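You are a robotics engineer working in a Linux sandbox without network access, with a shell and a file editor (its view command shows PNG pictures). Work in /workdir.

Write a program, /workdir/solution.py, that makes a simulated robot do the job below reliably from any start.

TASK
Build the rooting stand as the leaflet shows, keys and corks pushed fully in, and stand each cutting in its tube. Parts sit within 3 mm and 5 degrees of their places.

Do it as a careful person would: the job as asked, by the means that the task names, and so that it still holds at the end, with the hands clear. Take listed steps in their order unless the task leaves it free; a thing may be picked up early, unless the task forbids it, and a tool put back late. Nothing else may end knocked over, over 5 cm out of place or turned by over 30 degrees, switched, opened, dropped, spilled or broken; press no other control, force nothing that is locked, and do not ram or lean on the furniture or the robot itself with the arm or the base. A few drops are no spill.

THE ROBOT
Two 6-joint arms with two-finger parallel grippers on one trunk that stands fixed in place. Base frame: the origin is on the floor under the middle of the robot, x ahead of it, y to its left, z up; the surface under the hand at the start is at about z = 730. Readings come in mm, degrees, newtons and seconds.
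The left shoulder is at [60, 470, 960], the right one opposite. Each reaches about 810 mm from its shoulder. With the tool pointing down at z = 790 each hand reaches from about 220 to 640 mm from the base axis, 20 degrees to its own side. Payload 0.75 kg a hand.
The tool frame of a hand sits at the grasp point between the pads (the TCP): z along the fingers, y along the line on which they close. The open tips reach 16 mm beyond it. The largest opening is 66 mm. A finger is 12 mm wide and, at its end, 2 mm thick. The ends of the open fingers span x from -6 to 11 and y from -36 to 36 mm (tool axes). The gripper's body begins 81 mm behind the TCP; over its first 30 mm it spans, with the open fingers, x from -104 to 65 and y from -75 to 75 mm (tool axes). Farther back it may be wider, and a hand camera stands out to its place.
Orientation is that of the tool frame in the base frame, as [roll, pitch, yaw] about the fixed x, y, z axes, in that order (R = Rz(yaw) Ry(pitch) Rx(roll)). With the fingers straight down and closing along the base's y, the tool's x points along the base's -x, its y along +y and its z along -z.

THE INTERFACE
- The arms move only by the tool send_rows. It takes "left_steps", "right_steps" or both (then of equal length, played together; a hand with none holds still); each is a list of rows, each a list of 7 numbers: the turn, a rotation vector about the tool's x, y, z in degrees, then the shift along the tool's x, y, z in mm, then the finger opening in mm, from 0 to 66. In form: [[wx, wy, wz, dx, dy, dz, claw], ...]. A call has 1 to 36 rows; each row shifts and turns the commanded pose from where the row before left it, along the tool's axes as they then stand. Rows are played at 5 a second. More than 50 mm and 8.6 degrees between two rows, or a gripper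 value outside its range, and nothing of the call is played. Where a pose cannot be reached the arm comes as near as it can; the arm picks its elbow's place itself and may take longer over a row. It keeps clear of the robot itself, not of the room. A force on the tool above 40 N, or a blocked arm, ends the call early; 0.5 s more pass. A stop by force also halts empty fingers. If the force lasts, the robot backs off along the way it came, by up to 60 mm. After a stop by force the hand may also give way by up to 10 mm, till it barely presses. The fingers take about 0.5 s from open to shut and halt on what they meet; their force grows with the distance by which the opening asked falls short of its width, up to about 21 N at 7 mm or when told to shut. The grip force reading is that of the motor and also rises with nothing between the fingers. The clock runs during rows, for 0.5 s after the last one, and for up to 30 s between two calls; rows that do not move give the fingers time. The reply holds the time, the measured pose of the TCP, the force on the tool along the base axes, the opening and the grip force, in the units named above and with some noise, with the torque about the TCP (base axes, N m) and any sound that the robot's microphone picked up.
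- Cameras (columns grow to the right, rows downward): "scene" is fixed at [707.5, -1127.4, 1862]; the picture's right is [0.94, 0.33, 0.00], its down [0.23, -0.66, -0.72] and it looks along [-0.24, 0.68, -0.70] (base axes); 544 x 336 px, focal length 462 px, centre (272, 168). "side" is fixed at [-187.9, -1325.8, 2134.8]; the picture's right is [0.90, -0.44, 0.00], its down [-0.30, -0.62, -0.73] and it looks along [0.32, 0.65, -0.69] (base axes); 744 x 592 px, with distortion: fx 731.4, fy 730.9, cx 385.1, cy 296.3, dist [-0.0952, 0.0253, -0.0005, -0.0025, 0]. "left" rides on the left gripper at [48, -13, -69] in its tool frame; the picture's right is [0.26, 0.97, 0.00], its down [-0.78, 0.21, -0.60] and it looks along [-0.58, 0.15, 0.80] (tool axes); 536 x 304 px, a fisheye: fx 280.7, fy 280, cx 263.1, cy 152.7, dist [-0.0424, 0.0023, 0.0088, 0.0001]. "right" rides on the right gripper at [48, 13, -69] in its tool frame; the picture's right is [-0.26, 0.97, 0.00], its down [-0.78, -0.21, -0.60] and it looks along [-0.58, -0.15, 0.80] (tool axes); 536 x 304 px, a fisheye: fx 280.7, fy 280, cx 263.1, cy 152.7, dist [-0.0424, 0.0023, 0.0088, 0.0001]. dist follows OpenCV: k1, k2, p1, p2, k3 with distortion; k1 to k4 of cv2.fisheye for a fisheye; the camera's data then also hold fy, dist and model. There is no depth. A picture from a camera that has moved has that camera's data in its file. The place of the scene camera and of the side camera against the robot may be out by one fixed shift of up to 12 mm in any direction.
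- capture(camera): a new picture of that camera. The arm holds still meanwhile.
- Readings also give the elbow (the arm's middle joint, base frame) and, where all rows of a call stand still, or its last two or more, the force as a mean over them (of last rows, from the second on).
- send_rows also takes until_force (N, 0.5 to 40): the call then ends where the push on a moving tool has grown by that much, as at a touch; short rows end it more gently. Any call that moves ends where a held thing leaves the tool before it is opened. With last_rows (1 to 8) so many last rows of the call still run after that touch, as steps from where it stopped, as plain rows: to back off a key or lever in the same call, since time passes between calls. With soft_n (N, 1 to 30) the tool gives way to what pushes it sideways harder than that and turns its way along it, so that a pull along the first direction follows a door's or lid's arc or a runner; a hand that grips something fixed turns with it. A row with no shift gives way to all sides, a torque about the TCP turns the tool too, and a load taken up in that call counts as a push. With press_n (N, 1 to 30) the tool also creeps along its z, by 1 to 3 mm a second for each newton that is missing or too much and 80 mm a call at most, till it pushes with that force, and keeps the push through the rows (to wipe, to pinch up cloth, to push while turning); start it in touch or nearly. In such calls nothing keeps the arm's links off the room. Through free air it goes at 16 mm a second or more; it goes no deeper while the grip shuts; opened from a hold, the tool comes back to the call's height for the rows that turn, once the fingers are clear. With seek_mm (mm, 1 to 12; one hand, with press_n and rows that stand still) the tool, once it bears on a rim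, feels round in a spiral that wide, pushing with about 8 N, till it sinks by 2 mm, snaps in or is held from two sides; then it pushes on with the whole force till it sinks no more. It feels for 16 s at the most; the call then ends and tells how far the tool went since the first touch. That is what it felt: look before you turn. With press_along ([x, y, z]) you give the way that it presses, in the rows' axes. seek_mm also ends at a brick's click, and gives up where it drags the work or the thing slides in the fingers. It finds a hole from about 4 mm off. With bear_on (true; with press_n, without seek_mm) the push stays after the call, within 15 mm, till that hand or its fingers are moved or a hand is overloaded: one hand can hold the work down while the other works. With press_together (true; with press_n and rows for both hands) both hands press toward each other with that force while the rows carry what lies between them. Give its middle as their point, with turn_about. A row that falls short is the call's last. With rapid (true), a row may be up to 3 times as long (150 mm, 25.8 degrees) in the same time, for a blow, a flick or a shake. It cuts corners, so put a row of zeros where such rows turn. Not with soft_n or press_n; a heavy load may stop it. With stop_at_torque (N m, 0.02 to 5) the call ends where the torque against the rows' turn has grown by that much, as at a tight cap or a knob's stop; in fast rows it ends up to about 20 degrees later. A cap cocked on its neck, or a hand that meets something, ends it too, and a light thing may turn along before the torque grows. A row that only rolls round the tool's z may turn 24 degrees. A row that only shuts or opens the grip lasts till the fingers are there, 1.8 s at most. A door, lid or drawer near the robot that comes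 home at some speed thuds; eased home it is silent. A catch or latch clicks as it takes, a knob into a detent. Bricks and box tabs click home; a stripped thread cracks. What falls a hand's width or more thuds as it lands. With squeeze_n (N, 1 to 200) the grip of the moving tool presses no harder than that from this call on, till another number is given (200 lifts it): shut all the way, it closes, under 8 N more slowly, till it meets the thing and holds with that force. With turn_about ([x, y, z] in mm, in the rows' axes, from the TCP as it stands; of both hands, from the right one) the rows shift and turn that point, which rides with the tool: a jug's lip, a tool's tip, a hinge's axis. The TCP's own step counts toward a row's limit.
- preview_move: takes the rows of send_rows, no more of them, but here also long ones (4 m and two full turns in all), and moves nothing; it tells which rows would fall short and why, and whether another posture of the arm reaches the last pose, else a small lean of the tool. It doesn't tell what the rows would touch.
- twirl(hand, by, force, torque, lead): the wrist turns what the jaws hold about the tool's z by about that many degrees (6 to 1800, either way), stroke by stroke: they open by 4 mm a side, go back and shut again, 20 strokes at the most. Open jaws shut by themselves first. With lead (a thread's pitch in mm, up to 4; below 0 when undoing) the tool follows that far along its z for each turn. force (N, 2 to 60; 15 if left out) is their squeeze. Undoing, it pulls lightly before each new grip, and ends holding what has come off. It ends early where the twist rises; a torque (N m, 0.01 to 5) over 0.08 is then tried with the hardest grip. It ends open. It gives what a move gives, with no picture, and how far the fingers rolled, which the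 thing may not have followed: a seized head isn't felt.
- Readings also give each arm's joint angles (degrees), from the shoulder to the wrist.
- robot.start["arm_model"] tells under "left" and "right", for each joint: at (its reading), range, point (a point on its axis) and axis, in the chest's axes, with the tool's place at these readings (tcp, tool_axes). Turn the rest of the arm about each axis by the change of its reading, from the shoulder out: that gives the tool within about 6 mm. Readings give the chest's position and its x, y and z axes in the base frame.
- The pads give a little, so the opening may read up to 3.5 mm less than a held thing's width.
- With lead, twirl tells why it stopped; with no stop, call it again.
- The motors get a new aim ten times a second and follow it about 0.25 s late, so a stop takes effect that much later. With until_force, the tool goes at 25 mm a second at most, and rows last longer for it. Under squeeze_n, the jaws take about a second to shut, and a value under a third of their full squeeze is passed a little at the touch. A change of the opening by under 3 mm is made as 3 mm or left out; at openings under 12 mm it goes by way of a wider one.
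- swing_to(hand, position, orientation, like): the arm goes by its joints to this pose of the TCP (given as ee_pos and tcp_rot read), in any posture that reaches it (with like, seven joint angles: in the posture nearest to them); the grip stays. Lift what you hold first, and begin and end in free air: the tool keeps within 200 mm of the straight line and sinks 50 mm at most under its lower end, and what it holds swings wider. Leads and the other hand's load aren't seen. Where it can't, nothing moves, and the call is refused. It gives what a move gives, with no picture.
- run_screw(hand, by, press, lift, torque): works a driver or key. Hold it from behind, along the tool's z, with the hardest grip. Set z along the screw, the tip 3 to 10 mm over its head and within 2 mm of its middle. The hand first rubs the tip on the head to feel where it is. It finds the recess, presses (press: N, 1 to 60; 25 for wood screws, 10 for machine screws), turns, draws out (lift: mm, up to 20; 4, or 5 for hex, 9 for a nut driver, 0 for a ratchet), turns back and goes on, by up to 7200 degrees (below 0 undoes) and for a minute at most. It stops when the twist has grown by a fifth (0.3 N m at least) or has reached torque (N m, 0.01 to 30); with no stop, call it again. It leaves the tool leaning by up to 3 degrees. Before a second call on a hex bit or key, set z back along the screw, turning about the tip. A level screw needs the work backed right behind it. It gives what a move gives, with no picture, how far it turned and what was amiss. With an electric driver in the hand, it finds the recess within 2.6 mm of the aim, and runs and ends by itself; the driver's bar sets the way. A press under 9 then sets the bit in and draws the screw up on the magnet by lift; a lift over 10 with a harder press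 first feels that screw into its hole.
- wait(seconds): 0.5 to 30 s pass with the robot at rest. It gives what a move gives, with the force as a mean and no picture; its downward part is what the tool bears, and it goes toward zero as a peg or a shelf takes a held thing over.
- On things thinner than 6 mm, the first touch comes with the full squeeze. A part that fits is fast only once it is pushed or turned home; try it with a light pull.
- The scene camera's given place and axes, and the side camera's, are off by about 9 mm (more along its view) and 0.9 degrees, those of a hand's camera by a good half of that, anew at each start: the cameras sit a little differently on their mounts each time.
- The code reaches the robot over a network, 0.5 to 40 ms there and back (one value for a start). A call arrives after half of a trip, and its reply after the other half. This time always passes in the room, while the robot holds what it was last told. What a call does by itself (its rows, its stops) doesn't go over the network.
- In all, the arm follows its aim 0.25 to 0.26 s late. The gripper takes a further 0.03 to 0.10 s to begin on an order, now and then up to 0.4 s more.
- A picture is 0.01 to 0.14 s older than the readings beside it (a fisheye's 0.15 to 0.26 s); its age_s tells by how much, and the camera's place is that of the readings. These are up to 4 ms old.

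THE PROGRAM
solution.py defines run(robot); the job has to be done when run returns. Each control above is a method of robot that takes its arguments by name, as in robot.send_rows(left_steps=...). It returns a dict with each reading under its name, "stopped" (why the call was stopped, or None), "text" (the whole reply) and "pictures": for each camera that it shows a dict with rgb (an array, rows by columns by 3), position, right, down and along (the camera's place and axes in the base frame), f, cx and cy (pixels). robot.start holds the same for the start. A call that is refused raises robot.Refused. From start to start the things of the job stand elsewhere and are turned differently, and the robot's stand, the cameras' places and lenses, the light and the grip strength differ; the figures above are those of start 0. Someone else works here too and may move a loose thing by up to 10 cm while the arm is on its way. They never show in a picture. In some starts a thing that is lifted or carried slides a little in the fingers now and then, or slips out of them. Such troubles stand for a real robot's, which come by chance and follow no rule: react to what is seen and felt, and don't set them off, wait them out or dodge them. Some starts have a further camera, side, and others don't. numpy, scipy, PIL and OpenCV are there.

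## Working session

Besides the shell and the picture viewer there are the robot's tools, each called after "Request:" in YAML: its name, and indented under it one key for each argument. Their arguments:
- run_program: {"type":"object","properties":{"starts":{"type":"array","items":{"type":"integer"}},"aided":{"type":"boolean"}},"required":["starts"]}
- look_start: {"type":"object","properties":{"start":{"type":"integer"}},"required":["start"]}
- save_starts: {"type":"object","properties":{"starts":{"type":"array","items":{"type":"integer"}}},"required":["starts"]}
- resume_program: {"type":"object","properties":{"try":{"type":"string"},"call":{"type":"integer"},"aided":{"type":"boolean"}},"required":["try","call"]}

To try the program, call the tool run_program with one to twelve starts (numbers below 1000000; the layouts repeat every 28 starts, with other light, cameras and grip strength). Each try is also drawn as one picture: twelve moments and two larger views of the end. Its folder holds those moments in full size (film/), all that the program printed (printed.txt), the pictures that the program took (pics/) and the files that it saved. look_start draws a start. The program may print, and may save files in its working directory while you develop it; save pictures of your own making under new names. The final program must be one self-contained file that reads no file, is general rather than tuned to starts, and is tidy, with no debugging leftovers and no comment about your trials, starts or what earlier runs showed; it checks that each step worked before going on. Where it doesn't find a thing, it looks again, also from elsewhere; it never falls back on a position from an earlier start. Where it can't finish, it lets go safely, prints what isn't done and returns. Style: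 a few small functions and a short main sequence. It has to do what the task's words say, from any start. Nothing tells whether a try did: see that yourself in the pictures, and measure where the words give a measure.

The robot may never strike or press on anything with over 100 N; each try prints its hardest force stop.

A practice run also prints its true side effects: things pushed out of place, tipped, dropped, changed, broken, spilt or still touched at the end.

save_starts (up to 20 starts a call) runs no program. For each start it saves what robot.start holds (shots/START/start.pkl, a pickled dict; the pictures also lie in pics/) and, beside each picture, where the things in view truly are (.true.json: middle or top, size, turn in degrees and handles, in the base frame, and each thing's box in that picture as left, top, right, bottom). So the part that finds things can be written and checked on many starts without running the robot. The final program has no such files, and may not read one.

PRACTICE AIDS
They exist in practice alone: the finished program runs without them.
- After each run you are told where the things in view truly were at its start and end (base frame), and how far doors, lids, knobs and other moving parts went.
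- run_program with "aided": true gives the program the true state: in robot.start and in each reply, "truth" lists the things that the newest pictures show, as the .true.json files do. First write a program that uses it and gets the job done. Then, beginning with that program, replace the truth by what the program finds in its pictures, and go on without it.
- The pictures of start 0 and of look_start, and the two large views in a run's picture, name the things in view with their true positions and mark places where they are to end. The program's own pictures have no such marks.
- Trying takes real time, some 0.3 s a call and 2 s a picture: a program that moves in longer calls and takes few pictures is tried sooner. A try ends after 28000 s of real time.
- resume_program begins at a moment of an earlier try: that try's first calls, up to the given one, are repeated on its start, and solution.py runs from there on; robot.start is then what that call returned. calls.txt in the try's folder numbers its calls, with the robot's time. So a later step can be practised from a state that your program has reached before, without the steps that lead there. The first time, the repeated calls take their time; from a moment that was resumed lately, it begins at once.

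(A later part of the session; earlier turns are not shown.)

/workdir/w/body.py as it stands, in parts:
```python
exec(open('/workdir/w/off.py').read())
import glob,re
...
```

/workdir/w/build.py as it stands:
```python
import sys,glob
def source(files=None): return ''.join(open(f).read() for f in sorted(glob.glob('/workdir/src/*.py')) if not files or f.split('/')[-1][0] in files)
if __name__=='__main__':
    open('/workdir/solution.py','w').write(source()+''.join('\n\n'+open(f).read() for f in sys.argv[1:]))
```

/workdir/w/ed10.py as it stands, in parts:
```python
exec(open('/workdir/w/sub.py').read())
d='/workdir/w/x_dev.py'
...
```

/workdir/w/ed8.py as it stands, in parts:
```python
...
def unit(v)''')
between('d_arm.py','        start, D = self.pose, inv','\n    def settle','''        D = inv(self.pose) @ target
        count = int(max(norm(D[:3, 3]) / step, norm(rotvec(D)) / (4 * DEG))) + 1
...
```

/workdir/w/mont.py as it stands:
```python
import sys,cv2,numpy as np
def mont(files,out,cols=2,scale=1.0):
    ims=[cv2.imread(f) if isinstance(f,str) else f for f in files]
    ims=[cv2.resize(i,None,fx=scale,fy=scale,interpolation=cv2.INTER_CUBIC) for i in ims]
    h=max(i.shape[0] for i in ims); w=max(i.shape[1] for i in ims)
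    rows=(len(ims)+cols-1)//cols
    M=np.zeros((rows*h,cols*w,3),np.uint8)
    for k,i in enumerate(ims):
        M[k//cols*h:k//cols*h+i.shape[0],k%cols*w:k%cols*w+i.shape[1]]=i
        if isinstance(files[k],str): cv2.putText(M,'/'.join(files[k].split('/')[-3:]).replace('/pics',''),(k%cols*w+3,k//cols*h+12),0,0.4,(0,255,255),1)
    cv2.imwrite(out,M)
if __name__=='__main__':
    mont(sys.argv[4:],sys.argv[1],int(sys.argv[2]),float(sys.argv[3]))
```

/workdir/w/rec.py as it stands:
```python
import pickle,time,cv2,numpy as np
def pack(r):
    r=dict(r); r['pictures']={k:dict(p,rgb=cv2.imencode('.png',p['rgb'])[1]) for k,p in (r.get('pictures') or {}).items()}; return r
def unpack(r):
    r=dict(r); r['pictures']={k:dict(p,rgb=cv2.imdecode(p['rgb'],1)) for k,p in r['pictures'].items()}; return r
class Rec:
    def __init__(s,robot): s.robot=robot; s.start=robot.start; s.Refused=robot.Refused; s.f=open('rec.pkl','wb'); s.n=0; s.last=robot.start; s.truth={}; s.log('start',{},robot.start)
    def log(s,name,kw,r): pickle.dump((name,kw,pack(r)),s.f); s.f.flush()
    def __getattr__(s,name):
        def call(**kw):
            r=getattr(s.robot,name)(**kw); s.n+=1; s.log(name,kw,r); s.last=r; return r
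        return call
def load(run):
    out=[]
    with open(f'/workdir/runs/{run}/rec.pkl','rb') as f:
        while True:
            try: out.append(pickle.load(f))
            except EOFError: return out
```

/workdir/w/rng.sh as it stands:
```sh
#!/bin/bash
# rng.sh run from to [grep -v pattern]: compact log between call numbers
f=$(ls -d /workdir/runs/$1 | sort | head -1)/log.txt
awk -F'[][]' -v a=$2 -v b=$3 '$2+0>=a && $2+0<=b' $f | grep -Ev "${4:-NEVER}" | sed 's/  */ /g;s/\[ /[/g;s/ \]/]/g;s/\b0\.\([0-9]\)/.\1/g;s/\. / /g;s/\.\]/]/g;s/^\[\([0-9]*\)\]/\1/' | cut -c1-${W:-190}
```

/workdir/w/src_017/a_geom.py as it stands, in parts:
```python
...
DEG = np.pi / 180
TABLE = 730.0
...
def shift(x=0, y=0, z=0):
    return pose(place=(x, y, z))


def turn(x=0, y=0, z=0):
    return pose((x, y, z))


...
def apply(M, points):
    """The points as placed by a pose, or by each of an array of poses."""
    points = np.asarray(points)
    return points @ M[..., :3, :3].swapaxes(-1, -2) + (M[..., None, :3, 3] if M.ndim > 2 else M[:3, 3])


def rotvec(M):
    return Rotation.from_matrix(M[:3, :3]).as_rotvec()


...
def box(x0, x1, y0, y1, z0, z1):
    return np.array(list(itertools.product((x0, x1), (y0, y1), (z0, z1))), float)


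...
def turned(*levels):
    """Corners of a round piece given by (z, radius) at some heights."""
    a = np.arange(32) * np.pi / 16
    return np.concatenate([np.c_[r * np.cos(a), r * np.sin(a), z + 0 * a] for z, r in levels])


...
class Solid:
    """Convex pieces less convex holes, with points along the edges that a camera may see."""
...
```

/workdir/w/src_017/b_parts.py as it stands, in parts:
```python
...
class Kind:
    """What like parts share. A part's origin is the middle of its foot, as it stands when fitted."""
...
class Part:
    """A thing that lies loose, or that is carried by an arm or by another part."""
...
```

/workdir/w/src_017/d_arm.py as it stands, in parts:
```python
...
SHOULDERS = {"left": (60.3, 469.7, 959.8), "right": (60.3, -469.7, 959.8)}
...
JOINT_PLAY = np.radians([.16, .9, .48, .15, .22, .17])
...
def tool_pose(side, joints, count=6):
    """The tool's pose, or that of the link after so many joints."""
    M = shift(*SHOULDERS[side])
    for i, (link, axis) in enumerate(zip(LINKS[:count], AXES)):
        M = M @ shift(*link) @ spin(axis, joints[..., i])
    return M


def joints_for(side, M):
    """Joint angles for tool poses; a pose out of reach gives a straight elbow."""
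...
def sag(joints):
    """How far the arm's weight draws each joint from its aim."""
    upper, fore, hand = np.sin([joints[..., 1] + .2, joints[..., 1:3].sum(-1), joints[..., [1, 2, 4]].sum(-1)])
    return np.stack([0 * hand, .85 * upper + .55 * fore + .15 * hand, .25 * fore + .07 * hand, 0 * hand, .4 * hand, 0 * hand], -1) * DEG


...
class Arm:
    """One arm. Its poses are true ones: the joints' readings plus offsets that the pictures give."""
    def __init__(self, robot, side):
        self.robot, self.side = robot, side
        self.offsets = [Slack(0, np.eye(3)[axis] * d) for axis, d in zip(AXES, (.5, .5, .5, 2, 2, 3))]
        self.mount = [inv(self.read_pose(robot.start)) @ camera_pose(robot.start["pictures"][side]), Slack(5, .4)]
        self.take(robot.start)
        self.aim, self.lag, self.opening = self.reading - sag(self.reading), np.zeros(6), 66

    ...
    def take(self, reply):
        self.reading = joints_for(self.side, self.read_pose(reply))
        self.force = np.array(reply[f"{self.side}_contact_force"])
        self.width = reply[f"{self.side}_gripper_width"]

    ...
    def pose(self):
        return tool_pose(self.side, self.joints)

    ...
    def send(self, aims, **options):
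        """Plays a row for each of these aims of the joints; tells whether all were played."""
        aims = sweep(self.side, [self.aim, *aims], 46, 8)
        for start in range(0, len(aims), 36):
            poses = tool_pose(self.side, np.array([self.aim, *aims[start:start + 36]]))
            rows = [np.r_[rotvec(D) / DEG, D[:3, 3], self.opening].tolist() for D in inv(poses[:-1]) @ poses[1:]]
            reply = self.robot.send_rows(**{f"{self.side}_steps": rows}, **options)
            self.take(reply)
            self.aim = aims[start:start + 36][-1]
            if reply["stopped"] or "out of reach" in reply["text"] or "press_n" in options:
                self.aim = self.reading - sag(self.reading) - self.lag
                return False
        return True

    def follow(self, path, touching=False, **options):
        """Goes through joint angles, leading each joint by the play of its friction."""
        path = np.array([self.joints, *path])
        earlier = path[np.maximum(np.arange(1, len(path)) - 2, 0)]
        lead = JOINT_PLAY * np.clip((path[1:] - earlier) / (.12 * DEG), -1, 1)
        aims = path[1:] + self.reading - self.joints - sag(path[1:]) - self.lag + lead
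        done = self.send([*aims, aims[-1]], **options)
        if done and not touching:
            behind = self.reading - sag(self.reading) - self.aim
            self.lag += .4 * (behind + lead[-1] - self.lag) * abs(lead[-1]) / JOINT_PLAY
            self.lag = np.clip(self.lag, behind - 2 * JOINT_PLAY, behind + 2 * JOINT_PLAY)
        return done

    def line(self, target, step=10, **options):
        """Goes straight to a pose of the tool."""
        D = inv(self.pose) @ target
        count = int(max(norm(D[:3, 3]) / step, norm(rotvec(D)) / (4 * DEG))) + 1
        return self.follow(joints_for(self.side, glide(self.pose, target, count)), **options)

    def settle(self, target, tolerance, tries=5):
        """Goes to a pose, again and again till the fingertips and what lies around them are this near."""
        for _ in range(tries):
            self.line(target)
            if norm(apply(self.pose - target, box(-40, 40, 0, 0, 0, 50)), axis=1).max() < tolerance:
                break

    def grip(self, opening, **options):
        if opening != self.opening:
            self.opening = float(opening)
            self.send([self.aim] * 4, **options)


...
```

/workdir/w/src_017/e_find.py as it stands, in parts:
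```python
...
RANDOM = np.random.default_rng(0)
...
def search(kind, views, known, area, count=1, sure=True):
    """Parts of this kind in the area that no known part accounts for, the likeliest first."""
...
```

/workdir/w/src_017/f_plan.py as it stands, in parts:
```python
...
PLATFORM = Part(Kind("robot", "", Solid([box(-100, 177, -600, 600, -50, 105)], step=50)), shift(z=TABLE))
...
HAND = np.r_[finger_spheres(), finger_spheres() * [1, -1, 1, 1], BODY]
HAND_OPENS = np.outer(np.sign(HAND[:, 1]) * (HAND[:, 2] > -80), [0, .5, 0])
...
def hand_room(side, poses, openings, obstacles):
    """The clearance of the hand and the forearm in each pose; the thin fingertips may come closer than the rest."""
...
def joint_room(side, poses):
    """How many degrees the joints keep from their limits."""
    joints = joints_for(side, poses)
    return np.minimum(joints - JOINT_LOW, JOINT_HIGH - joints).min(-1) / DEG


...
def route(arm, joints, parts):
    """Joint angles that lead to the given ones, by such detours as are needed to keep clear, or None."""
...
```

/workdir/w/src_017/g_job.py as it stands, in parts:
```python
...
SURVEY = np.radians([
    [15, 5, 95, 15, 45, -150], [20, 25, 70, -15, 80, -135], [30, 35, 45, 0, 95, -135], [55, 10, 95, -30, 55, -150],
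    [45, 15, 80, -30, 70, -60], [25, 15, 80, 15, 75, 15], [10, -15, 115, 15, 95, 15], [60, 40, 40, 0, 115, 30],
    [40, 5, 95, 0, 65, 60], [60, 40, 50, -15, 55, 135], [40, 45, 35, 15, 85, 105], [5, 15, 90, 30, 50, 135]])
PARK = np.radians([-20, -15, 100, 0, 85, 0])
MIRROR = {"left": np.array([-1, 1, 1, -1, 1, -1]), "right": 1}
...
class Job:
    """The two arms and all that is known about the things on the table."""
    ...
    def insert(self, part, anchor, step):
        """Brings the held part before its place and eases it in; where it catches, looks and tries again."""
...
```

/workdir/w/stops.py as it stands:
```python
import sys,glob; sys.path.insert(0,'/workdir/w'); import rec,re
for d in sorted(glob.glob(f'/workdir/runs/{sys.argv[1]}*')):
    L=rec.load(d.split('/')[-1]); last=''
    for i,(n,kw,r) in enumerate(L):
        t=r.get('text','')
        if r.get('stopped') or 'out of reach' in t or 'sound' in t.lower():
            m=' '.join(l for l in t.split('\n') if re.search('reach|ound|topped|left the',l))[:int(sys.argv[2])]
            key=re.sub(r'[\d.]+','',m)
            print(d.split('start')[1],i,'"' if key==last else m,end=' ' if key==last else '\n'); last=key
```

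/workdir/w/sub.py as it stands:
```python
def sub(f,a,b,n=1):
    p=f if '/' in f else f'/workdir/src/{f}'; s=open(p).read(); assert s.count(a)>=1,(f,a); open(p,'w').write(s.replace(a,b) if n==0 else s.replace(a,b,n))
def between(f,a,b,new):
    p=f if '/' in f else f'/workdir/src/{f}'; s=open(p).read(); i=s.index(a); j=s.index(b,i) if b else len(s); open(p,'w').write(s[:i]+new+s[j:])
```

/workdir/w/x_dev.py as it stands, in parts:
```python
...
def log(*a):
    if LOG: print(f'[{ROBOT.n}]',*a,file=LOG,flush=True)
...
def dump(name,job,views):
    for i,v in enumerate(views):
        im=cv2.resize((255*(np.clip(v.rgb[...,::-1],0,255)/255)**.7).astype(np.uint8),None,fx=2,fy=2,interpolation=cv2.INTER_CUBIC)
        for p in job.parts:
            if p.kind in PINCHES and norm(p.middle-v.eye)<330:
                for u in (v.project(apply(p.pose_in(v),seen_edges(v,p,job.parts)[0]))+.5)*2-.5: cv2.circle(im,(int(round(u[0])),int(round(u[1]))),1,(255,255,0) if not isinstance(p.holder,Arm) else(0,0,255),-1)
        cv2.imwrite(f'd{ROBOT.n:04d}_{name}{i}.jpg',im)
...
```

```bash
cd /workdir; cat > w/e1.py <<'E'
exec(open('w/sub.py').read())
sub('d_arm.py','self.aim, self.lag, self.opening = self.reading - sag(self.reading), np.zeros(6), 66','self.aim, self.opening = self.reading - sag(self.reading), 66')
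sub('d_arm.py','self.aim = self.reading - sag(self.reading) - self.lag\n','self.aim = self.reading - sag(self.reading)\n')
between('d_arm.py','        aims = path[1:] + self.reading','    def line(','''        aims = path[1:] + self.reading - self.joints - sag(path[1:]) + lead
        done = self.send([*aims, aims[-1]], **options)
        if done and not touching:
            self.correct_aim(lead[-1])
        return done

    def correct_aim(self, lead):
        """The robot doesn't tell its aim, so it is reckoned from where the joints come to rest in free air."""
        off, moved = self.reading - sag(self.reading) + lead - self.aim, abs(lead) / JOINT_PLAY
        usual = .3 * DEG + JOINT_PLAY * (1 - .7 * moved)
        self.aim = self.aim + np.clip(.4 * moved * off, off - usual, off + usual)

''')
E
python3 w/e1.py; cat > w/x_t18.py <<'E'
import re,time,pickle
np.set_printoptions(precision=1,suppress=True,linewidth=200)
def run(robot):
    F=open('log.txt','w'); log=lambda *a: print(*a,file=F,flush=True)
    job=Job(robot); R=job.arms[1]; L=job.arms[0]
    _c=Arm.correct_aim
    def c(s,lead): s.off=(s.reading-sag(s.reading)+lead-s.aim)/DEG; s.mv=abs(lead)/JOINT_PLAY; _c(s,lead)
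    Arm.correct_aim=c
    def trav(a,q):
        a.follow(route(a,q,job.parts)); log(' go',(q/DEG).round(),'err',(a.pose-tool_pose(a.side,q))[:3,3],'off',a.off.round(2),a.mv)
    trav(L,PARK*MIRROR['left'])
    def tour():
        for i in (0,2,4,7,10,11): trav(R,SURVEY[i])
    tour()
    def press(xy,h):
        T=shift(*xy,TABLE+16)@turn(z=h)@turn(y=np.pi)
        R.grip(17); trav(R,joints_for('right',shift(z=30)@T)); R.settle(shift(z=4)@T,1.2); R.line(shift(z=-4)@T,touching=True); log('touch',R.force,R.pose[:3,3])
        rows=[[0,0,0,0,0,0,17]]*10; r=robot.send_rows(right_steps=rows,press_n=27); R.take(r); log('pressed',R.force,R.pose[:3,3],[l for l in r['text'].split('\n') if not l.startswith(('left','right_','chest','time','truth',' '))])
        r=robot.wait(seconds=1); R.take(r); log('waited',R.force,R.pose[:3,3]); R.aim=R.reading-sag(R.reading); return T
    for h in (0,1.5):
        T=press((325,-20),h)
        for z in (25,45): R.line(shift(z=z)@T); log('lift',(R.pose-shift(z=z)@T)[:3,3],R.off.round(2),R.mv,R.force)
        tour()
    T=press((325,-20),-1.)
    R.line(shift(z=35)@T,touching=True); log('lift',(R.pose-shift(z=35)@T)[:3,3])
    for k in range(3):
        M=tool_pose('right',R.aim); t=time.time()
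        r=robot.swing_to(hand='right',position=M[:3,3].tolist(),orientation=Rotation.from_matrix(M[:3,:3]).as_euler('xyz',degrees=True).tolist()); R.take(r)
        log('swing',(R.reading-sag(R.reading)-R.aim)/DEG,(R.pose-M)[:3,3],r['time_s'],[l for l in r['text'].split('\n') if not l.startswith(('left','right_','chest','time','truth',' '))])
        trav(R,SURVEY[3*k])
    tour()
    # body
    R.grip(40); out=[]; trav(R,np.radians([20,-10,110,0,70,0])); t0=time.time()
    while len(out)<450 and time.time()-t0<240:
        P=RANDOM.uniform((120,-560,750),(340,120,1050)); M=shift(*P)@turn(z=RANDOM.uniform(0,7))@turn(y=np.pi+RANDOM.uniform(0,1.6))@turn(z=RANDOM.uniform(0,7))
        q=joints_for('right',M)
        if joint_room('right',M)<2: continue
        path=np.linspace(R.aim,q,31); ps=tool_pose('right',path); room=hand_room('right',ps,np.full(31,40.),job.parts)
        if room.min()>25 and q[2]<150*DEG and RANDOM.random()<.9: continue
        rows=[np.r_[rotvec(D)/DEG,D[:3,3],40].tolist() for D in inv(ps[:-1])@ps[1:]]
        try: t=robot.preview_move(right_steps=rows)['text']
        except robot.Refused as e: t='REF '+str(e)
        out.append((path,t)); pickle.dump(out,open('prev.pkl','wb'))
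    log(len(out),time.time()-t0)
E
python3 w/build.py w/x_t18.py
```

```text
(no output)
```

Request:
run_program:
  starts: [11]
  aided: true

```text
start 11: the program ran to its end; ended at 194 s after 514 calls; force stops 3, the hardest at 40 N; side effects: none; picture: runs/018_start11/film.png
truly, at the start (base frame, mm): stand base middle [493.0, 26.0, 740.0], turned -2.0 degrees; stand upright middle [514.0, 146.0, 794.0], turned -89.0 degrees; tenon key middle [375.0, 208.0, 749.0], turned 81.0 degrees; stand upright middle [602.0, 147.0, 794.0], turned -89.0 degrees; tenon key middle [318.0, 107.0, 747.0], turned 23.0 degrees; wide rail middle [513.0, 298.0, 743.0], turned 1.0 degrees; narrow rail middle [515.0, 218.0, 743.0], turned 1.0 degrees; rooting tube middle [622.0, -211.0, 788.0], turned -66.0 degrees; green cutting middle [499.0, -327.0, 830.0], turned -29.0 degrees; rooting tube middle [623.0, -160.0, 788.0], turned 152.0 degrees; purple cutting middle [600.0, -321.0, 832.0], turned -29.0 degrees; rooting tube middle [342.0, -223.0, 788.0], turned -175.0 degrees; red cutting middle [399.0, -327.0, 829.0], turned -29.0 degrees; cork collar middle [324.0, -324.0, 742.0], turned -67.0 degrees; cork collar middle [332.0, -132.0, 740.0], turned -137.0 degrees; cork collar middle [470.0, -235.0, 748.0], turned 11.0 degrees
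truly, at the end (base frame, mm): stand base middle [493.0, 26.0, 740.0], turned -2.0 degrees; stand upright middle [514.0, 146.0, 794.0], turned -89.0 degrees; tenon key middle [375.0, 208.0, 749.0], turned 81.0 degrees; stand upright middle [602.0, 147.0, 794.0], turned -89.0 degrees; tenon key middle [318.0, 107.0, 747.0], turned 23.0 degrees; wide rail middle [513.0, 298.0, 743.0], turned 1.0 degrees; narrow rail middle [515.0, 218.0, 743.0], turned 1.0 degrees; rooting tube middle [622.0, -211.0, 788.0], turned -66.0 degrees; green cutting middle [499.0, -327.0, 830.0], turned -29.0 degrees; rooting tube middle [623.0, -160.0, 788.0], turned 152.0 degrees; purple cutting middle [600.0, -321.0, 832.0], turned -29.0 degrees; rooting tube middle [342.0, -223.0, 788.0], turned -175.0 degrees; red cutting middle [399.0, -327.0, 829.0], turned -29.0 degrees; cork collar middle [324.0, -324.0, 742.0], turned -67.0 degrees; cork collar middle [332.0, -132.0, 740.0], turned -137.0 degrees; cork collar middle [470.0, -235.0, 748.0], turned 11.0 degrees
```

```bash
cd /workdir; sed 's/  */ /g;s/\[ /[/g;s/ \]/]/g;s/\b0\.\([0-9]\)/.\1/g;s/\. / /g;s/\.\]/]/g' runs/018_start11/log.txt | cut -c1-210 | sed 's/^ go \[[^]]*\]//'
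```

```text
 err [-1.8 -.7 -1.6] off [.1 -.5 .8 -.1 -.5 .5] [1 1 1 .1 1 1]
 err [-1.1 .8 -.7] off [.1 -.2 .5 .1 -.4 -.1] [1 1 1 1 1 1]
 err [-.5 1.6 -.2] off [.2 .5 -.9 -.1 .7 0] [1 1 1 1 1 1]
 err [-1.1 -.7 -1.2] off [-.1 -.1 .2 .5 .1 -.3] [1 1 1 1 1 1]
 err [1 -1.2 -2.2] off [-0 -.2 .8 -.4 -.5 -.2] [1 1 1 1 1 1]
 err [3.5 -1.9 -1.4] off [-.4 .1 .2 .1 -.5 -.1] [1 1 1 1 1 1]
 err [-.8 -1.6 2.6] off [-.1 -.3 -.1 -.5 .4 .5] [1 1 1 1 1 1]
 err [-.7 4.6 -.7] off [.3 .8 -1.5 0 .8 .1] [1 1 1 1 1 1]
touch [-2.3 -6.5 8.4] [325.8 -19.1 744.8]
pressed [2.7 3 4.1] [325.6 -18.3 744.6] ["right joints allow a turn about the tool's z of: [110.0, -230.0]", 'stops so far: 1, the hardest at 40 N', 'stopped in row 6 (right hand): the force on the tool passed 
waited [-.5 -.8 .5] [325.6 -18 744.8]
lift [-1.2 -1 -2.9] [0 .1 .5 .1 -.5 -0] [.2 1 1 .4 1 .1] [6 11.1 -5.1]
lift [-.6 -.2 -1.3] [.1 0 .2 0 -.2 -.1] [.1 1 1 .5 1 .1] [1.3 1.1 -6.2]
 err [-.4 -1.2 -.4] off [-.1 -.2 .3 .1 -.2 -0] [1 1 1 1 1 1]
 err [-1.2 3.9 -2.6] off [.5 .2 .1 -.2 -.3 .4] [1 1 1 1 1 1]
 err [-.8 -1.5 -1.2] off [-.2 -.4 .7 .3 -.4 -.3] [1 1 1 1 1 1]
 err [-.5 -.4 1.5] off [0 -.1 -.1 0 .2 -.1] [1 1 1 1 1 1]
 err [4.3 -1.4 -.5] off [-.3 .7 -1.3 -.1 .4 .2] [1 1 1 1 1 1]
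 err [-0 -1.9 -1] off [-.1 .1 -.2 -.7 .4 .5] [1 1 1 1 1 1]
 err [-2.3 1.5 -.9] off [.3 .3 -.5 -.1 .4 .1] [1 1 1 1 1 1]
touch [-2.1 -4.5 8.8] [325 -21.1 744.7]
pressed [-.4 .1 2.7] [325 -21.1 744.7] ["right joints allow a turn about the tool's z of: [200.0, -150.0]", 'stops so far: 2, the hardest at 40 N', 'stopped in row 5 (right hand): the force on the tool passed i
waited [.3 1.1 .7] [324.9 -21.1 744.7]
lift [-1 -1.8 -4.5] [0 .5 .1 -.1 -0 .2] [0 1 .3 .9 1 1] [.6 0 -5.5]
lift [-.1 1.2 -1.2] [.1 .3 -.3 -0 0 -.3] [.1 1 1 .3 1 1] [1 1.8 -4.7]
 err [.1 -.8 -3] off [-.1 0 .6 .3 -.7 -.3] [1 1 1 1 1 1]
 err [-1.7 2.5 -1.1] off [.3 .1 0 -0 .1 .2] [1 1 1 1 1 1]
 err [-1.4 -1.1 -.6] off [-.1 -.4 .6 .3 -.2 -.2] [1 1 1 1 1 1]
 err [.4 -.6 .2] off [-.1 0 -.1 0 .1 -.3] [1 1 1 1 1 1]
 err [1.5 -1.3 4] off [-.1 -.8 .8 -.3 -.7 .1] [1 1 1 1 1 1]
 err [-1 -2.8 -.4] off [-.2 -.2 .3 -.3 .1 0] [1 1 1 1 1 1]
 err [-3.7 .5 -.7] off [.3 -.1 .3 .1 -.1 -.1] [1 1 1 1 1 1]
touch [2.4 2.6 7.6] [326 -20.3 744.6]
pressed [1.9 3.7 3.8] [326.5 -19.9 744.5] ["right joints allow a turn about the tool's z of: [50.0, -290.0]", 'stops so far: 3, the hardest at 40 N', 'stopped in row 6 (right hand): the force on the tool passed
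waited [1.7 3.1 2] [326.2 -20.1 744.6]
lift [1.4 .4 -.7]
swing [-.2 .9 .3 0 -.4 -.1] [-2.6 -7.3 -21.4] 121.4 ['stops so far: 3, the hardest at 40 N']
 err [-.8 -1.9 1.4] off [-.1 -.3 .1 -.3 .1 .2] [1 1 1 1 1 1]
swing [.1 .7 -.1 -.4 0 .3] [.9 .5 -15.1] 131.6 ['stops so far: 3, the hardest at 40 N']
 err [-1.8 -.8 -2.6] off [0 -.1 .5 .3 -.2 -.1] [1 1 .6 1 1 .3]
swing [-.1 -.7 .6 0 -.1 .2] [-1.8 -3.4 -7.2] 135.3 ['stops so far: 3, the hardest at 40 N']
 err [-1.8 -1.4 1.7] off [-.2 -.5 .1 -.1 .3 -0] [1 1 1 1 1 1]
 err [-.1 .7 -3] off [.2 .2 .2 -.2 -.3 -0] [1 1 1 0 1 1]
 err [-1.3 .9 -2] off [.2 -.1 .6 -0 -.3 -.1] [1 1 1 1 1 1]
 err [.6 -.4 0] off [-.1 .1 -.2 .2 .1 -.2] [1 1 1 1 1 1]
 err [0 -1.7 1.5] off [-.1 -.2 .1 -0 .4 -.3] [1 1 1 1 1 1]
 err [3.3 0 .7] off [-.2 1.2 -2.3 -0 1.1 .3] [1 1 1 1 1 1]
 err [-1.6 -2.7 -2.4] off [-.2 -.2 .6 -.3 -.2 .2] [1 1 1 1 1 1]
 err [-2.6 -.4 -.5] off [.1 -.3 .3 0 .2 -0] [1 1 1 1 1 1]
450 94.25974297523499
```

```bash
cd /workdir; cat > w/pv.py <<'E'
exec(open('/workdir/w/off.py').read())
import re,collections
np.set_printoptions(precision=0,suppress=True,linewidth=200)
O=pickle.load(open('/workdir/runs/018_start11/prev.pkl','rb'))
print(collections.Counter(re.sub(r'[\d.]+','#',t)[:150] for p,t in O).most_common(8))
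print([t for p,t in O if 'body' in t][0][:600])
L=rec.load('018_start11'); print([k for k in L[0][2] if 'joint' in k],[k for k in L[1][2] if 'joint' in k])
E
python3 w/pv.py
```

```text
[('every row is in reach', 357), ("right hand would fall short: row #, #, #, # (row #: the arm would meet the robot's body; short by # mm and # degrees; no clear posture reaches the las", 16), ("right hand would fall short: row # (row #: the arm would meet the robot's body; short by # mm and # degrees; no clear posture reaches the last pose fr", 13), ("right hand would fall short: row #, # (row #: the arm would meet the robot's body; short by # mm and # degrees; no clear posture reaches the last pose", 12), ("right hand would fall short: row #, #, # (row #: the arm would meet the robot's body; short by # mm and # degrees; no clear posture reaches the last p", 11), ("right hand would fall short: row #, #, #, #, #, #, #, #, # (row #: the arm would meet the robot's body; short by # mm and # degrees; no clear posture ", 9), ("right hand would fall short: row #, #, #, #, #, #, # (row #: the arm would meet the robot's body; short by # mm and # degrees; no clear posture reache", 7), ("right hand would fall short: row #, #, #, #, #, # (row #: the arm would meet the robot's body; short by # mm and # degrees; no clear posture reaches t", 7)]
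right hand would fall short: row 29, 30 (row 29: the arm would meet the robot's body; short by 11.0 mm and 5.0 degrees; no clear posture reaches the last pose from here)Traceback (most recent call last):
  File "/workdir/w/pv.py", line 7, in <module>
    L=rec.load('018_start11'); print([k for k in L[0][2] if 'joint' in k],[k for k in L[1][2] if 'joint' in k])
  File "/workdir/w/rec.py", line 15, in load
    with open(f'/workdir/runs/{run}/rec.pkl','rb') as f:
         ~~~~^^^^^^^^^^^^^^^^^^^^^^^^^^^^^^^^^^^^^
FileNotFoundError: [Errno 2] No such file or directory: '/workdir/runs/018_start11/rec.pkl'
```

```bash
cd /workdir; cat > w/pv.py <<'E'
exec(open('/workdir/w/off.py').read())
import re,collections
np.set_printoptions(precision=0,suppress=True,linewidth=200)
O=pickle.load(open('/workdir/runs/018_start11/prev.pkl','rb'))
L=rec.load('016_start'+glob.glob('/workdir/runs/016_*')[0].split('start')[1]); print([k for k in L[0][2] if 'joint' in k],[k for k in L[1][2] if 'joint' in k])
Q=[];Y=[];first=[]
for p,t in O:
    m=re.search(r'short: row (\d+).*\(row \d+: (.*?);',t)
    if m and 'body' not in m.group(2): print(t[:150]); continue
    n=int(m.group(1)) if m else 31
    Q+=list(p[max(n-4,1):n]); Y+=[0]*len(p[max(n-4,1):n]); first+=[0]*len(p[max(n-4,1):n])
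    if m: Q.append(p[n]); Y.append(1)
Q=np.array(Q);Y=np.array(Y); M=tool_pose('right',Q); room=hand_room('right',M,np.full(len(M),40.),[PLATFORM])
print(len(Q),Y.sum(),'bad with room>0',(Y*(room>0)).sum(),'good with room<0',((1-Y)*(room<0)).sum())
H=apply(M,HAND[:,:3]+40*HAND_OPENS); 
for q,m,r,h in zip(Q[Y>0],M[Y>0],room[Y>0],H[Y>0]):
    if r>0:
        d=norm(h[:,:2]-SHOULDERS['right'][:2],axis=1)-HAND[:,3]; i=d.argmin(); j=(h[:,0]-HAND[:,3]).argmin()
        print(q/DEG,m[:3,3],f'{r:.0f} axis {d[i]:.0f} {HAND[i,:3]}',h[i],'minx',h[j]-[HAND[j,3],0,0])
pickle.dump((Q,Y),open('/workdir/w/pv.pkl','wb'))
E
python3 w/pv.py | sed 's/  */ /g;s/\[ /[/g;s/\.//g' | head -50
```

```text
['left_joint angles', 'right_joint angles'] ['left_joint angles', 'right_joint angles', "right joints allow a turn about the tool's z of"]
1893 93 bad with room>0 49 good with room<0 28
[43 14 129 50 56 56] [190 -177 844] 5 axis 232 [0 -62 -97] [193 -258 925] minx [164 -180 843]
[-11 -17 155 -21 58 -56] [174 -552 858] 17 axis 73 [0 62 -97] [148 -495 955] minx [130 -495 955]
[46 35 103 19 97 27] [197 -235 842] 6 axis 247 [9 -0 12] [188 -258 847] minx [176 -220 839]
[-47 11 134 4 89 129] [159 -553 880] 24 axis 113 [-0 -0 12] [156 -530 886] minx [110 -650 994]
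[35 5 141 -19 87 0] [184 -463 893] 24 axis 98 [9 0 12] [159 -462 890] minx [158 -462 890]
[67 41 85 1 85 128] [208 -114 804] 0 axis 365 [-0 -0 12] [189 -128 802] minx [160 -93 913]
[59 -2 154 -66 86 -67] [281 -458 947] 24 axis 88 [-94 0 -118] [149 -395 908] minx [121 -395 908]
[3 9 140 17 88 116] [161 -407 885] 24 axis 110 [-0 -0 12] [143 -396 895] minx [142 -396 895]
[86 22 126 -105 47 48] [231 -52 862] 1 axis 292 [0 0 -200] [84 -145 959] minx [51 -145 959]
[-14 6 154 68 50 78] [276 -379 830] 2 axis 93 [-94 0 -118] [180 -488 871] minx [152 -488 871]
[56 -5 144 -2 38 -85] [197 -275 838] 4 axis 154 [0 62 -97] [155 -326 932] minx [89 -221 954]
[-67 -24 151 21 83 -68] [156 -519 916] 24 axis 66 [48 12 -85] [97 -548 989] minx [74 -568 975]
[59 7 141 -7 24 -91] [217 -229 800] 0 axis 194 [0 62 -97] [180 -295 887] minx [90 -202 910]
[40 9 133 42 65 -97] [165 -225 860] 6 axis 204 [0 62 -97] [174 -279 962] minx [142 -229 861]
[-58 -0 145 19 114 -42] [133 -476 981] 24 axis 51 [9 -1 8] [112 -476 969] minx [89 -566 1015]
[95 -37 145 -17 109 -1] [111 -432 989] 24 axis 26 [48 12 -85] [72 -424 1079] minx [3 -389 1047]
[81 19 135 -31 84 -76] [185 -351 862] 1 axis 150 [-11 14 -44] [149 -337 903] minx [27 -275 875]
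[71 13 120 18 25 111] [172 -60 853] 5 axis 306 [-94 0 -118] [225 -179 928] minx [103 -132 926]
[49 14 135 79 39 93] [192 -129 833] 2 axis 203 [-94 0 -118] [182 -274 874] minx [148 -178 934]
[60 8 126 -4 62 133] [201 -248 848] 6 axis 219 [-94 0 -118] [243 -303 982] minx [133 -241 951]
[76 16 116 -19 63 0] [192 -172 849] 2 axis 271 [48 12 -85] [157 -195 938] minx [92 -144 925]
[94 56 51 -47 81 39] [170 98 857] 1 axis 500 [48 -12 -85] [102 50 909] minx [-8 98 994]
[22 38 128 63 83 11] [200 -225 823] 0 axis 196 [0 -62 -97] [226 -335 844] minx [176 -230 828]
[60 41 95 89 51 -14] [190 73 842] 1 axis 417 [0 0 -200] [283 -78 934] minx [165 -13 889]
[58 0 135 6 46 -34] [192 -233 849] 7 axis 203 [48 12 -85] [184 -283 933] minx [120 -233 950]
[4 15 146 44 61 -117] [202 -339 819] 1 axis 132 [0 62 -97] [193 -400 916] minx [175 -400 916]
[59 -2 146 -22 100 16] [153 -457 940] 24 axis 67 [9 4 -3] [128 -449 937] minx [94 -350 951]
[26 -43 153 -25 89 -38] [153 -520 946] 24 axis 29 [0 62 -97] [103 -450 1022] minx [85 -450 1022]
[44 36 108 58 88 -103] [174 -125 857] 2 axis 307 [0 62 -97] [231 -194 930] minx [154 -140 860]
[82 30 92 -19 60 -84] [182 -30 837] 3 axis 376 [0 62 -97] [150 -86 932] minx [31 -17 924]
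[44 -15 162 68 35 -106] [130 -255 854] 5 axis 112 [0 0 -200] [166 -370 1015] minx [68 -315 942]
[50 23 125 82 60 -65] [166 -82 861] 4 axis 297 [0 0 -200] [275 -219 959] minx [144 -76 871]
[59 13 131 -5 37 3] [226 -218 800] 1 axis 233 [48 12 -85] [188 -251 884] minx [151 -184 893]
[31 14 132 4 74 -32] [200 -371 836] 4 axis 151 [9 0 12] [175 -371 839] minx [174 -371 839]
[81 35 80 -9 62 -50] [162 28 854] 7 axis 433 [0 62 -97] [106 -21 941] minx [51 88 964]
[68 -18 153 -10 58 77] [140 -356 861] 12 axis 87 [0 -62 -97] [130 -392 970] minx [65 -344 942]
[58 36 95 64 64 138] [169 12 857] 2 axis 342 [-94 0 -118] [195 -125 914] minx [149 22 866]
[63 -2 137 5 51 -116] [159 -250 852] 6 axis 176 [0 62 -97] [164 -306 953] minx [50 -235 978]
[77 28 96 -14 53 -127] [201 -38 830] 1 axis 355 [-94 0 -118] [99 -89 929] minx [71 -89 929]
[49 7 133 2 65 38] [192 -309 841] 1 axis 182 [48 -12 -85] [174 -302 938] minx [148 -279 932]
[63 24 106 45 60 -25] [131 -54 857] 4 axis 340 [48 -12 -85] [163 -124 919] minx [105 -51 860]
[19 20 138 -11 66 -80] [198 -459 800] 3 axis 116 [-0 0 12] [177 -467 805] minx [176 -467 805]
[91 19 142 -60 81 -74] [229 -297 879] 1 axis 129 [-94 0 -118] [80 -314 865] minx [24 -216 940]
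[-22 -16 157 7 38 103] [220 -517 832] 17 axis 91 [0 -62 -97] [168 -483 929] minx [126 -596 942]
[39 -15 149 -4 62 -40] [177 -393 865] 24 axis 105 [48 12 -85] [174 -417 960] minx [116 -360 967]
[56 63 59 40 118 96] [191 -79 816] 2 axis 393 [-0 -0 12] [178 -94 829] minx [174 -87 833]
[54 4 143 -17 41 -165] [220 -316 808] 1 axis 111 [-94 0 -118] [153 -365 934] minx [125 -365 934]
[75 -48 152 -13 88 -100] [121 -418 941] 24 axis 26 [0 62 -97] [100 -453 1049] minx [-19 -384 1037]
```

```bash
cd /workdir; cat > w/pv2.py <<'E'
exec(open('/workdir/w/off.py').read())
np.set_printoptions(precision=0,suppress=True,linewidth=200)
Q,Y=pickle.load(open('/workdir/w/pv.pkl','rb')); M=tool_pose('right',Q)
def ev(p):
    a,b,bx,by,bz,r,h=p
    P=Part(Kind('robot','',Solid([box(-100,a,-600,600,-50,b),box(-100,bx,-470-by,-470+by,0,bz),turned((0,r),(h,r))[::4]+[60,-470,0]],step=500)),shift(z=TABLE))
    room=hand_room('right',M,np.full(len(M),40.),[P]); return room
def cost(p): r=ev(p); return 10*np.clip(r[Y>0]+1,0,6).sum()+np.clip(-r[Y==0],0,10).sum()/3
p=np.array([185,113,150,105,200,75,300.]); c=cost(p)
for it in range(160):
    q=p+RANDOM.normal(size=7)*[2,2,6,6,15,6,15]*(RANDOM.random(7)<.4); d=cost(q)
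    if d<c: p,c=q,d
r=ev(p); print(p,c,(r[Y>0]>0).sum(),(r[Y==0]<0).sum())
for q,m,x in zip(Q[Y>0],M[Y>0],r[Y>0]):
    if x>1: print(q/DEG,m[:3,3],x.round())
E
python3 w/pv2.py
```

```text
[182. 114. 172.  93. 158.  75. 250.] 223.6390777547317 0 114
```

```bash
cd /workdir; grep -n "slip\|took" runs/017_start38/log.txt | tail -2 | cut -c1-100; W=150 w/rng.sh 017_start38 215 242 'grip|search' | cut -c1-140; python3 w/stops.py 017_start38 100 | head -2; W=150 w/rng.sh 017_start46 585 625 'grip|line|  go'| cut -c1-140
```

```text
199:[218] took wide rail m0.83 comfort 0.52 w54 lean 0 left (525,357,8)t0h0
219:[238] FAIL the wide rail has slipped out of the fingers
216 line [-2.1 1 -.2 -0 .2 -.1] F [.7 -.2 3] 
217 line [.7 .1 .6 .1 -.1 .5] F [-8.1 2 2.7] 
218 took wide rail m0.83 comfort .52 w54 lean 0 left (525,357,8)t0h0
219 line [.6 0 -1.3 0 -.3 -.1] F [.5 -.3 -6.9] 
220 go left [-54 47 54 -0 79 95] err [-.8 -1 -1.4] 
221 go right [33 7 112 54 47 -61] err [3.6 -1.3 -6.6] 
223 go right [26 37 64 46 80 -156] err [2.7 -3.1 -0] 
225 sight [-.2 .9 111.9] z[.5 -.2] h179.7 m0.77 hand [5.5 1 20.2] base (390,22,-0)t0h31 .77 TRUE rail[0 -1 116]t1 
226 line [-.5 .1 .2 .1 .3 -.4] F [2.9 -3.6 1.7] 
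227 line [-.9 1.2 -2.8 .1 .2 .1] F [11.9 -14.7 -2.4] 
228 line [.2 -.1 .2 -.2 -.1 .1] F [-5.5 6.3 -2.9] 
229 line [.1 -.3 1.5 -.1 .1 .1] F [.8 -1.1 2.8] 
230 line [0 -.1 1 -.2 0 0] F [2.2 -2.6 -.3] STOP stopped in row 2 (left hand): the held thing left the tool; the commanded pose is now the m
231 line [.1 1.2 -3.2 .3 -0 0] F [-.5 -1.2 3.8] 
232 line [-1 1.7 -4.6 .6 .5 0] F [-2.7 3.3 2.1] 
233 line [-.9 1.1 -3.3 .5 .3 -.2] F [.4 -2.1 3.1] 
234 line [-.9 .9 -2.7 .4 .4 -.1] F [1.1 -1.6 2.7] 
235 line [-.4 .7 -3.5 .4 .4 -.1] F [.9 -2.4 2.7] 
236 line [-.7 .9 -3.2 .4 .4 -.1] F [.6 -1.4 3.3] 
237 line [-.7 .8 -2.7 .4 .4 -.1] F [.5 -1.2 3.4] 
238 line [.4 0 1.7 .1 .1 .1] F [1.3 -1.5 2.2] 
238 FAIL the wide rail has slipped out of the fingers
239 go left [20 -15 100 -0 85 -0] err [-.3 -2.8 -.2] 
240 go right [83 33 76 16 73 -161] err [-.8 2.6 4.4] 
242 FAIL the arm was stopped on its way
38 230 stopped in row 2 (left hand): the held thing left the tool; the commanded pose is now the measured o
38 242 right hand out of reach, approached as far as the arm can: row 9 (row 9: the arm would meet the robo
622 search tube ['(432,334,20)t88h133 .78+.34']
```

```bash
cd /workdir; cat > w/heard.py <<'E'
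import sys,glob; sys.path.insert(0,'/workdir/w'); import rec,re
for d in sorted(glob.glob(f'/workdir/runs/{sys.argv[1]}*')):
    L=rec.load(d.split('/')[-1]); st=[(int(a),int(b)) for a,b in re.findall(r'\[(\d+)\] ==== stage (\d+)',open(d+'/log.txt').read())]
    print(d.split('start')[1],[f"{[s for n,s in st if n<i][-1]}@{i}{'P'*('press_n' in kw)} "+re.search(r'heard:? *(.*)',r['text']).group(1)[:30] for i,(n,kw,r) in enumerate(L) if 'heard' in r.get('text','')], [k for n,kw,r in L if 'heard' in r.get('text','') for k in r if 'hear' in k or 'sound' in k][:1])
E
python3 w/heard.py 017; grep -h "checked.*key" runs/017_start{32,46}/log.txt | sed 's/  */ /g' | cut -c1-120
```

```text
30 ['11@797P snap', '12@884P snap', '13@980P snap', '14@999 pop'] ['heard']
32 ['11@795P snap', '12@866P snap', '13@1068P snap'] ['heard']
34 ['6@300 thud, thud'] ['heard']
36 ['11@739P snap', '12@794 snap', '13@895P snap', '16@994 thud', '17@1042 thud', '18@1090 thud'] ['heard']
38 [] []
40 ['11@629P snap', '12@689P snap', '13@836P snap'] ['heard']
41 ['7@364 thud', '11@778P snap', '12@834P snap', '13@874 thud'] ['heard']
46 ['11@718 snap', '12@807P snap', '13@863P snap', '20@1154 pop'] ['heard']
50 ['11@725P snap', '12@780P snap'] ['heard']
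51 ['11@773P snap', '12@843P snap', '13@895P snap', '16@1013 thud', '17@1061 thud'] ['heard']
[461] checked 10.3 [-105.5 0.4 86. ] z[0.2 0. ] h0.0 m0.75 base 0.75 TRUE key[105. -0. 97.]t0 
[476] checked 0.8 [-96.1 0.4 85.8] z[ 0.7 -0.5] h-0.0 m0.74 base 0.74 TRUE key[96. -1. 97.]t0 
[555] checked 10.9 [106. 0.6 85.6] z[ 0.5 -0.5] h179.9 m0.75 base 0.74 TRUE key[-106. 0. 97.]t0 
[570] checked 0.9 [96.2 0.1 86. ] z[-0.3 0.3] h179.4 m0.75 base 0.76 TRUE key[-96. -0. 97.]t0 
[1081] checked 1.5 [-96.7 0.7 85.5] z[ 0.1 -0.6] h0.7 m0.72 base 0.70 TRUE key[97. -0. 97.]t0 
[1099] checked 0.5 [-95.7 0.6 86.1] z[-0.2 0.2] h0.7 m0.72 base 0.75 TRUE key[95. -1. 97.]t0 
[1106] checked 1.9 [97.1 -0.7 86.2] z[0.4 0.3] h179.5 m0.61 base 0.58 TRUE key[-98. 1. 97.]t0 
[1123] checked 0.4 [95.6 -0.6 86.1] z[ 0.2 -0.1] h179.6 m0.75 base 0.75 TRUE key[-96. 2. 97.]t0 
[1321] checked 2.2 [-97.4 -0.1 86.2] z[ 0.2 -0.3] h-0.5 m0.72 base 0.69 TRUE key[97. -0. 97.]t0 
[1337] checked 0.8 [-96. 0.3 85.8] z[ 0.1 -0.8] h0.7 m0.74 base 0.72 TRUE key[95. 0. 97.]t0 
[1344] checked 2.6 [97.9 -0.6 86. ] z[-0.4 -0.5] h-179.7 m0.75 base 0.71 TRUE key[-98. -1. 97.]t0 
[1365] checked 0.6 [95.8 -0.6 86.3] z[0.1 0.3] h179.8 m0.77 base 0.73 TRUE key[-96. 0. 97.]t0 
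[280] checked 12.5 [-107.8 -0.3 86.3] z[ 0.5 -0.8] h0.1 m0.75 base 0.76 TRUE key[-107. -1. 97.]t0 
[294] checked 0.9 [-96. 0.4 86. ] z[-0.2 -0.4] h0.0 m0.74 base 0.76 TRUE key[-95. 1. 97.]t0 
[334] checked 11.8 [107. -0.9 86.3] z[ 0.2 -0.5] h177.4 m0.75 base 0.75 TRUE key[107. -1. 97.]t0 
[351] checked 0.6 [95.9 -0.8 86.2] z[-0.2 0.4] h179.8 m0.75 base 0.77 TRUE key[96. 0. 97.]t0 
[876] checked 2.7 [-98. -0.3 85.8] z[ 0.2 -0.2] h1.1 m0.74 base 0.74 TRUE key[-97. -0. 97.]t0 
[893] checked 0.4 [-95.5 0.9 85.8] z[-0.4 -0.4] h-0.1 m0.76 base 0.77 TRUE key[-95. 2. 97.]t0 
[900] checked 1.8 [97.3 0. 86.3] z[-1.2 -0.7] h179.5 m0.67 base 0.74 TRUE key[99. 0. 97.]t0 
[921] checked 1.0 [96.2 -0.2 86.1] z[ 0.2 -0.5] h179.3 m0.76 base 0.76 TRUE key[96. 0. 97.]t0 
[1133] checked 8.2 [-103.5 -0.5 86. ] z[ 0.2 -0.1] h1.2 m0.70 base 0.70 TRUE key[-102. -1. 97.]t0 
[1150] checked -0.6 [-94.6 0.9 86.5] z[-0. -0.8] h0.4 m0.78 base 0.75 TRUE key[-95. 1. 97.]t0 
[1157] checked 1.0 [96.2 -2. 84.5] z[-0.2 -1.4] h179.8 m0.57 base 0.60 TRUE key[ 89. -21. 102.]t15 
[1178] checked -0.2 [95.1 0.1 86.2] z[-0.4 -0.6] h179.8 m0.76 base 0.75 TRUE key[96. 1. 97.]t0 
```

```bash
cd /workdir; cat > w/creep.py <<'E'
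import sys,glob; sys.path.insert(0,'/workdir/w'); import rec,re,numpy as np
for d in sorted(glob.glob(f'/workdir/runs/{sys.argv[1]}*')):
    L=rec.load(d.split('/')[-1]); st=[(int(a),int(b)) for a,b in re.findall(r'\[(\d+)\] ==== stage (\d+)',open(d+'/log.txt').read())]
    if st[-1][1]<14: continue
    S={}; 
    for i,(n,kw,r) in enumerate(L):
        T=r.get('truth') or []; b=[t for t in T if t['name']=='stand base']
        if not b or n!='capture': continue
        a=np.radians(b[0]['yaw']); u=np.array([np.cos(a),np.sin(a),0]); u*=np.sign(u[0]); s=[s for n,s in st if n<i][-1]
        for t in T:
            c=np.subtract(t['centre'],b[0]['centre'])
            if t['name']=='tenon key' and abs(c[2]-87)<3 and abs(c@u)<104 and s>6: S.setdefault(np.sign(c@u),{}).setdefault(s,[]).append(abs(c@u))
    for k,v in S.items(): print(d.split('start')[1],'near' if k<0 else 'far ',' '.join(f'{s}:{np.mean(x[-3:])-95.2:.1f}' for s,x in v.items()))
E
python3 w/creep.py 017
```

```text
30 near 7:1.7 8:2.3 9:1.9 10:1.6 11:1.1 12:0.8 13:0.8 14:2.9 15:2.5
30 far  7:1.4 8:1.9 9:2.3 10:1.7 11:2.6 12:3.1 13:3.1 14:5.4 15:6.6
32 near 7:0.2 8:2.0 9:3.2 10:3.9 11:2.5 12:1.3 13:1.0 14:0.6 15:2.2 16:2.4 17:2.1 18:1.9 19:0.7 20:1.0
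32 far  7:0.7 8:1.3 9:1.5 10:0.7 11:1.5 12:2.3 13:1.0 14:2.1 15:1.6 16:1.0 17:1.0 18:1.0 19:2.2 20:1.6
36 near 7:2.0 8:2.8 9:2.6 10:3.7 11:3.1 12:3.1 13:4.8 14:1.6 15:-0.4 16:3.4 17:0.8 18:3.1
36 far  7:1.6 8:1.3 9:2.9 10:2.9 11:3.0 12:3.9 13:1.8 14:2.3 15:1.8 16:2.5 17:3.4 18:2.8 19:3.1 20:1.4
40 near 7:0.1 8:0.4 9:1.0 10:1.2 11:0.7 12:1.2 13:1.8 14:0.9 15:0.4 16:2.3 17:3.2
40 far  7:2.0 8:1.8 9:2.4 10:2.6 11:3.4 12:3.0 13:2.7 14:2.3 15:1.2 16:1.0 17:1.0
46 near 7:1.7 8:1.5 9:2.0 10:1.7 11:2.0 12:1.9 13:1.9 14:0.5 15:7.6 16:7.9 17:7.9 18:7.3 19:2.5 20:2.0
46 far  7:0.7 8:1.9 9:2.6 10:0.7 11:0.8 12:1.5 13:2.4 14:1.8 15:1.9 16:1.0 17:2.0 18:2.0 19:1.1 20:0.4
51 near 7:1.0 8:2.9 9:4.8 10:5.7 11:5.0 12:5.8 13:5.7 14:2.5 15:1.3 16:-1.0 17:-0.7 18:1.6 19:0.2 20:4.5
51 far  7:0.7 8:0.7 9:1.4 10:0.7 11:1.7 12:0.9 13:1.9 14:1.7 15:1.4 16:2.3 17:5.3 18:3.1 19:4.7 20:1.1
```

```bash
cd /workdir; cat > w/creep2.py <<'E'
import sys,glob; sys.path.insert(0,'/workdir/w'); import rec,re,numpy as np
L=rec.load(sys.argv[1]); last=None
for i in range(int(sys.argv[2]),int(sys.argv[3])):
    n,kw,r=L[i]; T=r.get('truth') or []; b=[t for t in T if t['name']=='stand base']
    if not b: continue
    a=np.radians(b[0]['yaw']); u=np.array([np.cos(a),np.sin(a),0]); u*=np.sign(u[0])
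    o=(b[0]['centre'][:2],b[0]['yaw'],sorted((t['name'][-3:],round(np.subtract(t['centre'],b[0]['centre'])@u,1).item()) for t in T if t['name'] in('tenon key','stand upright','narrow rail')))
    if n=='capture' and o!=last: print(i,*o); last=o
E
python3 w/creep2.py 017_start46 868 935; W=150 w/rng.sh 017_start46 893 921 'search' | cut -c1-110| sed 's/stops so.*//'
```

```text
868 [386.0, 57.0] 30.0 [('ail', 0.4), ('ght', -95.0), ('ght', 95.4), ('key', -97.2), ('key', 97.6)]
892 [386.0, 57.0] 30.0 [('ail', 0.5), ('ght', -94.0), ('ght', 95.4), ('key', -94.9), ('key', 96.7)]
898 [386.0, 57.0] 30.0 [('ail', 0.9), ('ght', -94.0), ('ght', 95.4), ('key', -94.9), ('key', 97.6)]
900 [388.0, 59.0] 30.0 [('ail', 0.0), ('ght', -95.0), ('ght', 95.0), ('key', -102.2), ('key', 99.5)]
920 [388.0, 59.0] 30.0 [('ail', 0.0), ('ght', -95.0), ('ght', 95.0), ('key', -103.1), ('key', 95.9)]
893 checked .4 [-95.5 .9 85.8] z[-.4 -.4] h-.1 m0.76 base .77 TRUE key[-95 2 97]t0 
893 ck 15
893 ==== stage 15 cpu 239
894 go right [-20 -15 100 0 85 0] err [-.4 .1 .6] 
894 grip 66 66.1 
895 go left [-36 27 78 -9 62 95] err [-49.5 .7 -60.9] 
897 go left [-64 37 74 48 73 137] err [-17.7 10.7 -37.5] 
899 go left [-41 49 36 -0 95 162] err [-2.9 20.2 -26.7] 
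900 checked 1.8 [97.3 0 86.3] z[-1.2 -.7] h179.5 m0.67 base .74 TRUE key[99 0 97]t0 
901 grip 43.643792007383325 44.1 
903 go left [-37 31 86 -10 45 -151] err [20 -14.7 13.8] 
905 line [2 1.1 -4.9 .3 0 .4] F [10.9 -8.8 -2.5] 
906 line [-1 1.5 -5.4 .7 .6 .1] F [5.2 -3.6 -4.8] 
907 line [.3 .8 -3 .4 .3 0] F [8.3 -5.7 -3.8] 
908 line [-.2 .3 -2.4 .2 .3 .1] F [4.9 -4 -4.7] 
909 line [1 -1.4 2.3 -.4 -.3 -.1] F [9.5 -8.4 -3.1] 
910 line [1 1.8 -1.5 -.1 -.1 .4] F [-7.6 6.5 1.8] 
911 line [.3 -1.1 1.4 -.1 -0 -.3] F [3.9 -2.1 -1.4] 
912 line [.2 1.6 -.8 .1 .1 .2] F [3 -1.4 -1] 
913 grip 0 27.8 
914 grip 39.8 39.7 
915 grip 0 27.8 
916 grip 39.8 39.7 
916 grip 39.8 39.7 
917 line [-.8 -2.1 2.2 .1 .1 -.1] F [8.2 -6.3 -3.2] 
918 grip 66 65.8 
919 go right [40 38 73 48 48 -47] err [-1.7 3.2 -1.5] 
921 checked 1.0 [96.2 -.2 86.1] z[.2 -.5] h179.3 m0.76 base .76 TRUE key[96 0 97]t0 
921 ck 16
921 ==== stage 16 cpu 242
```

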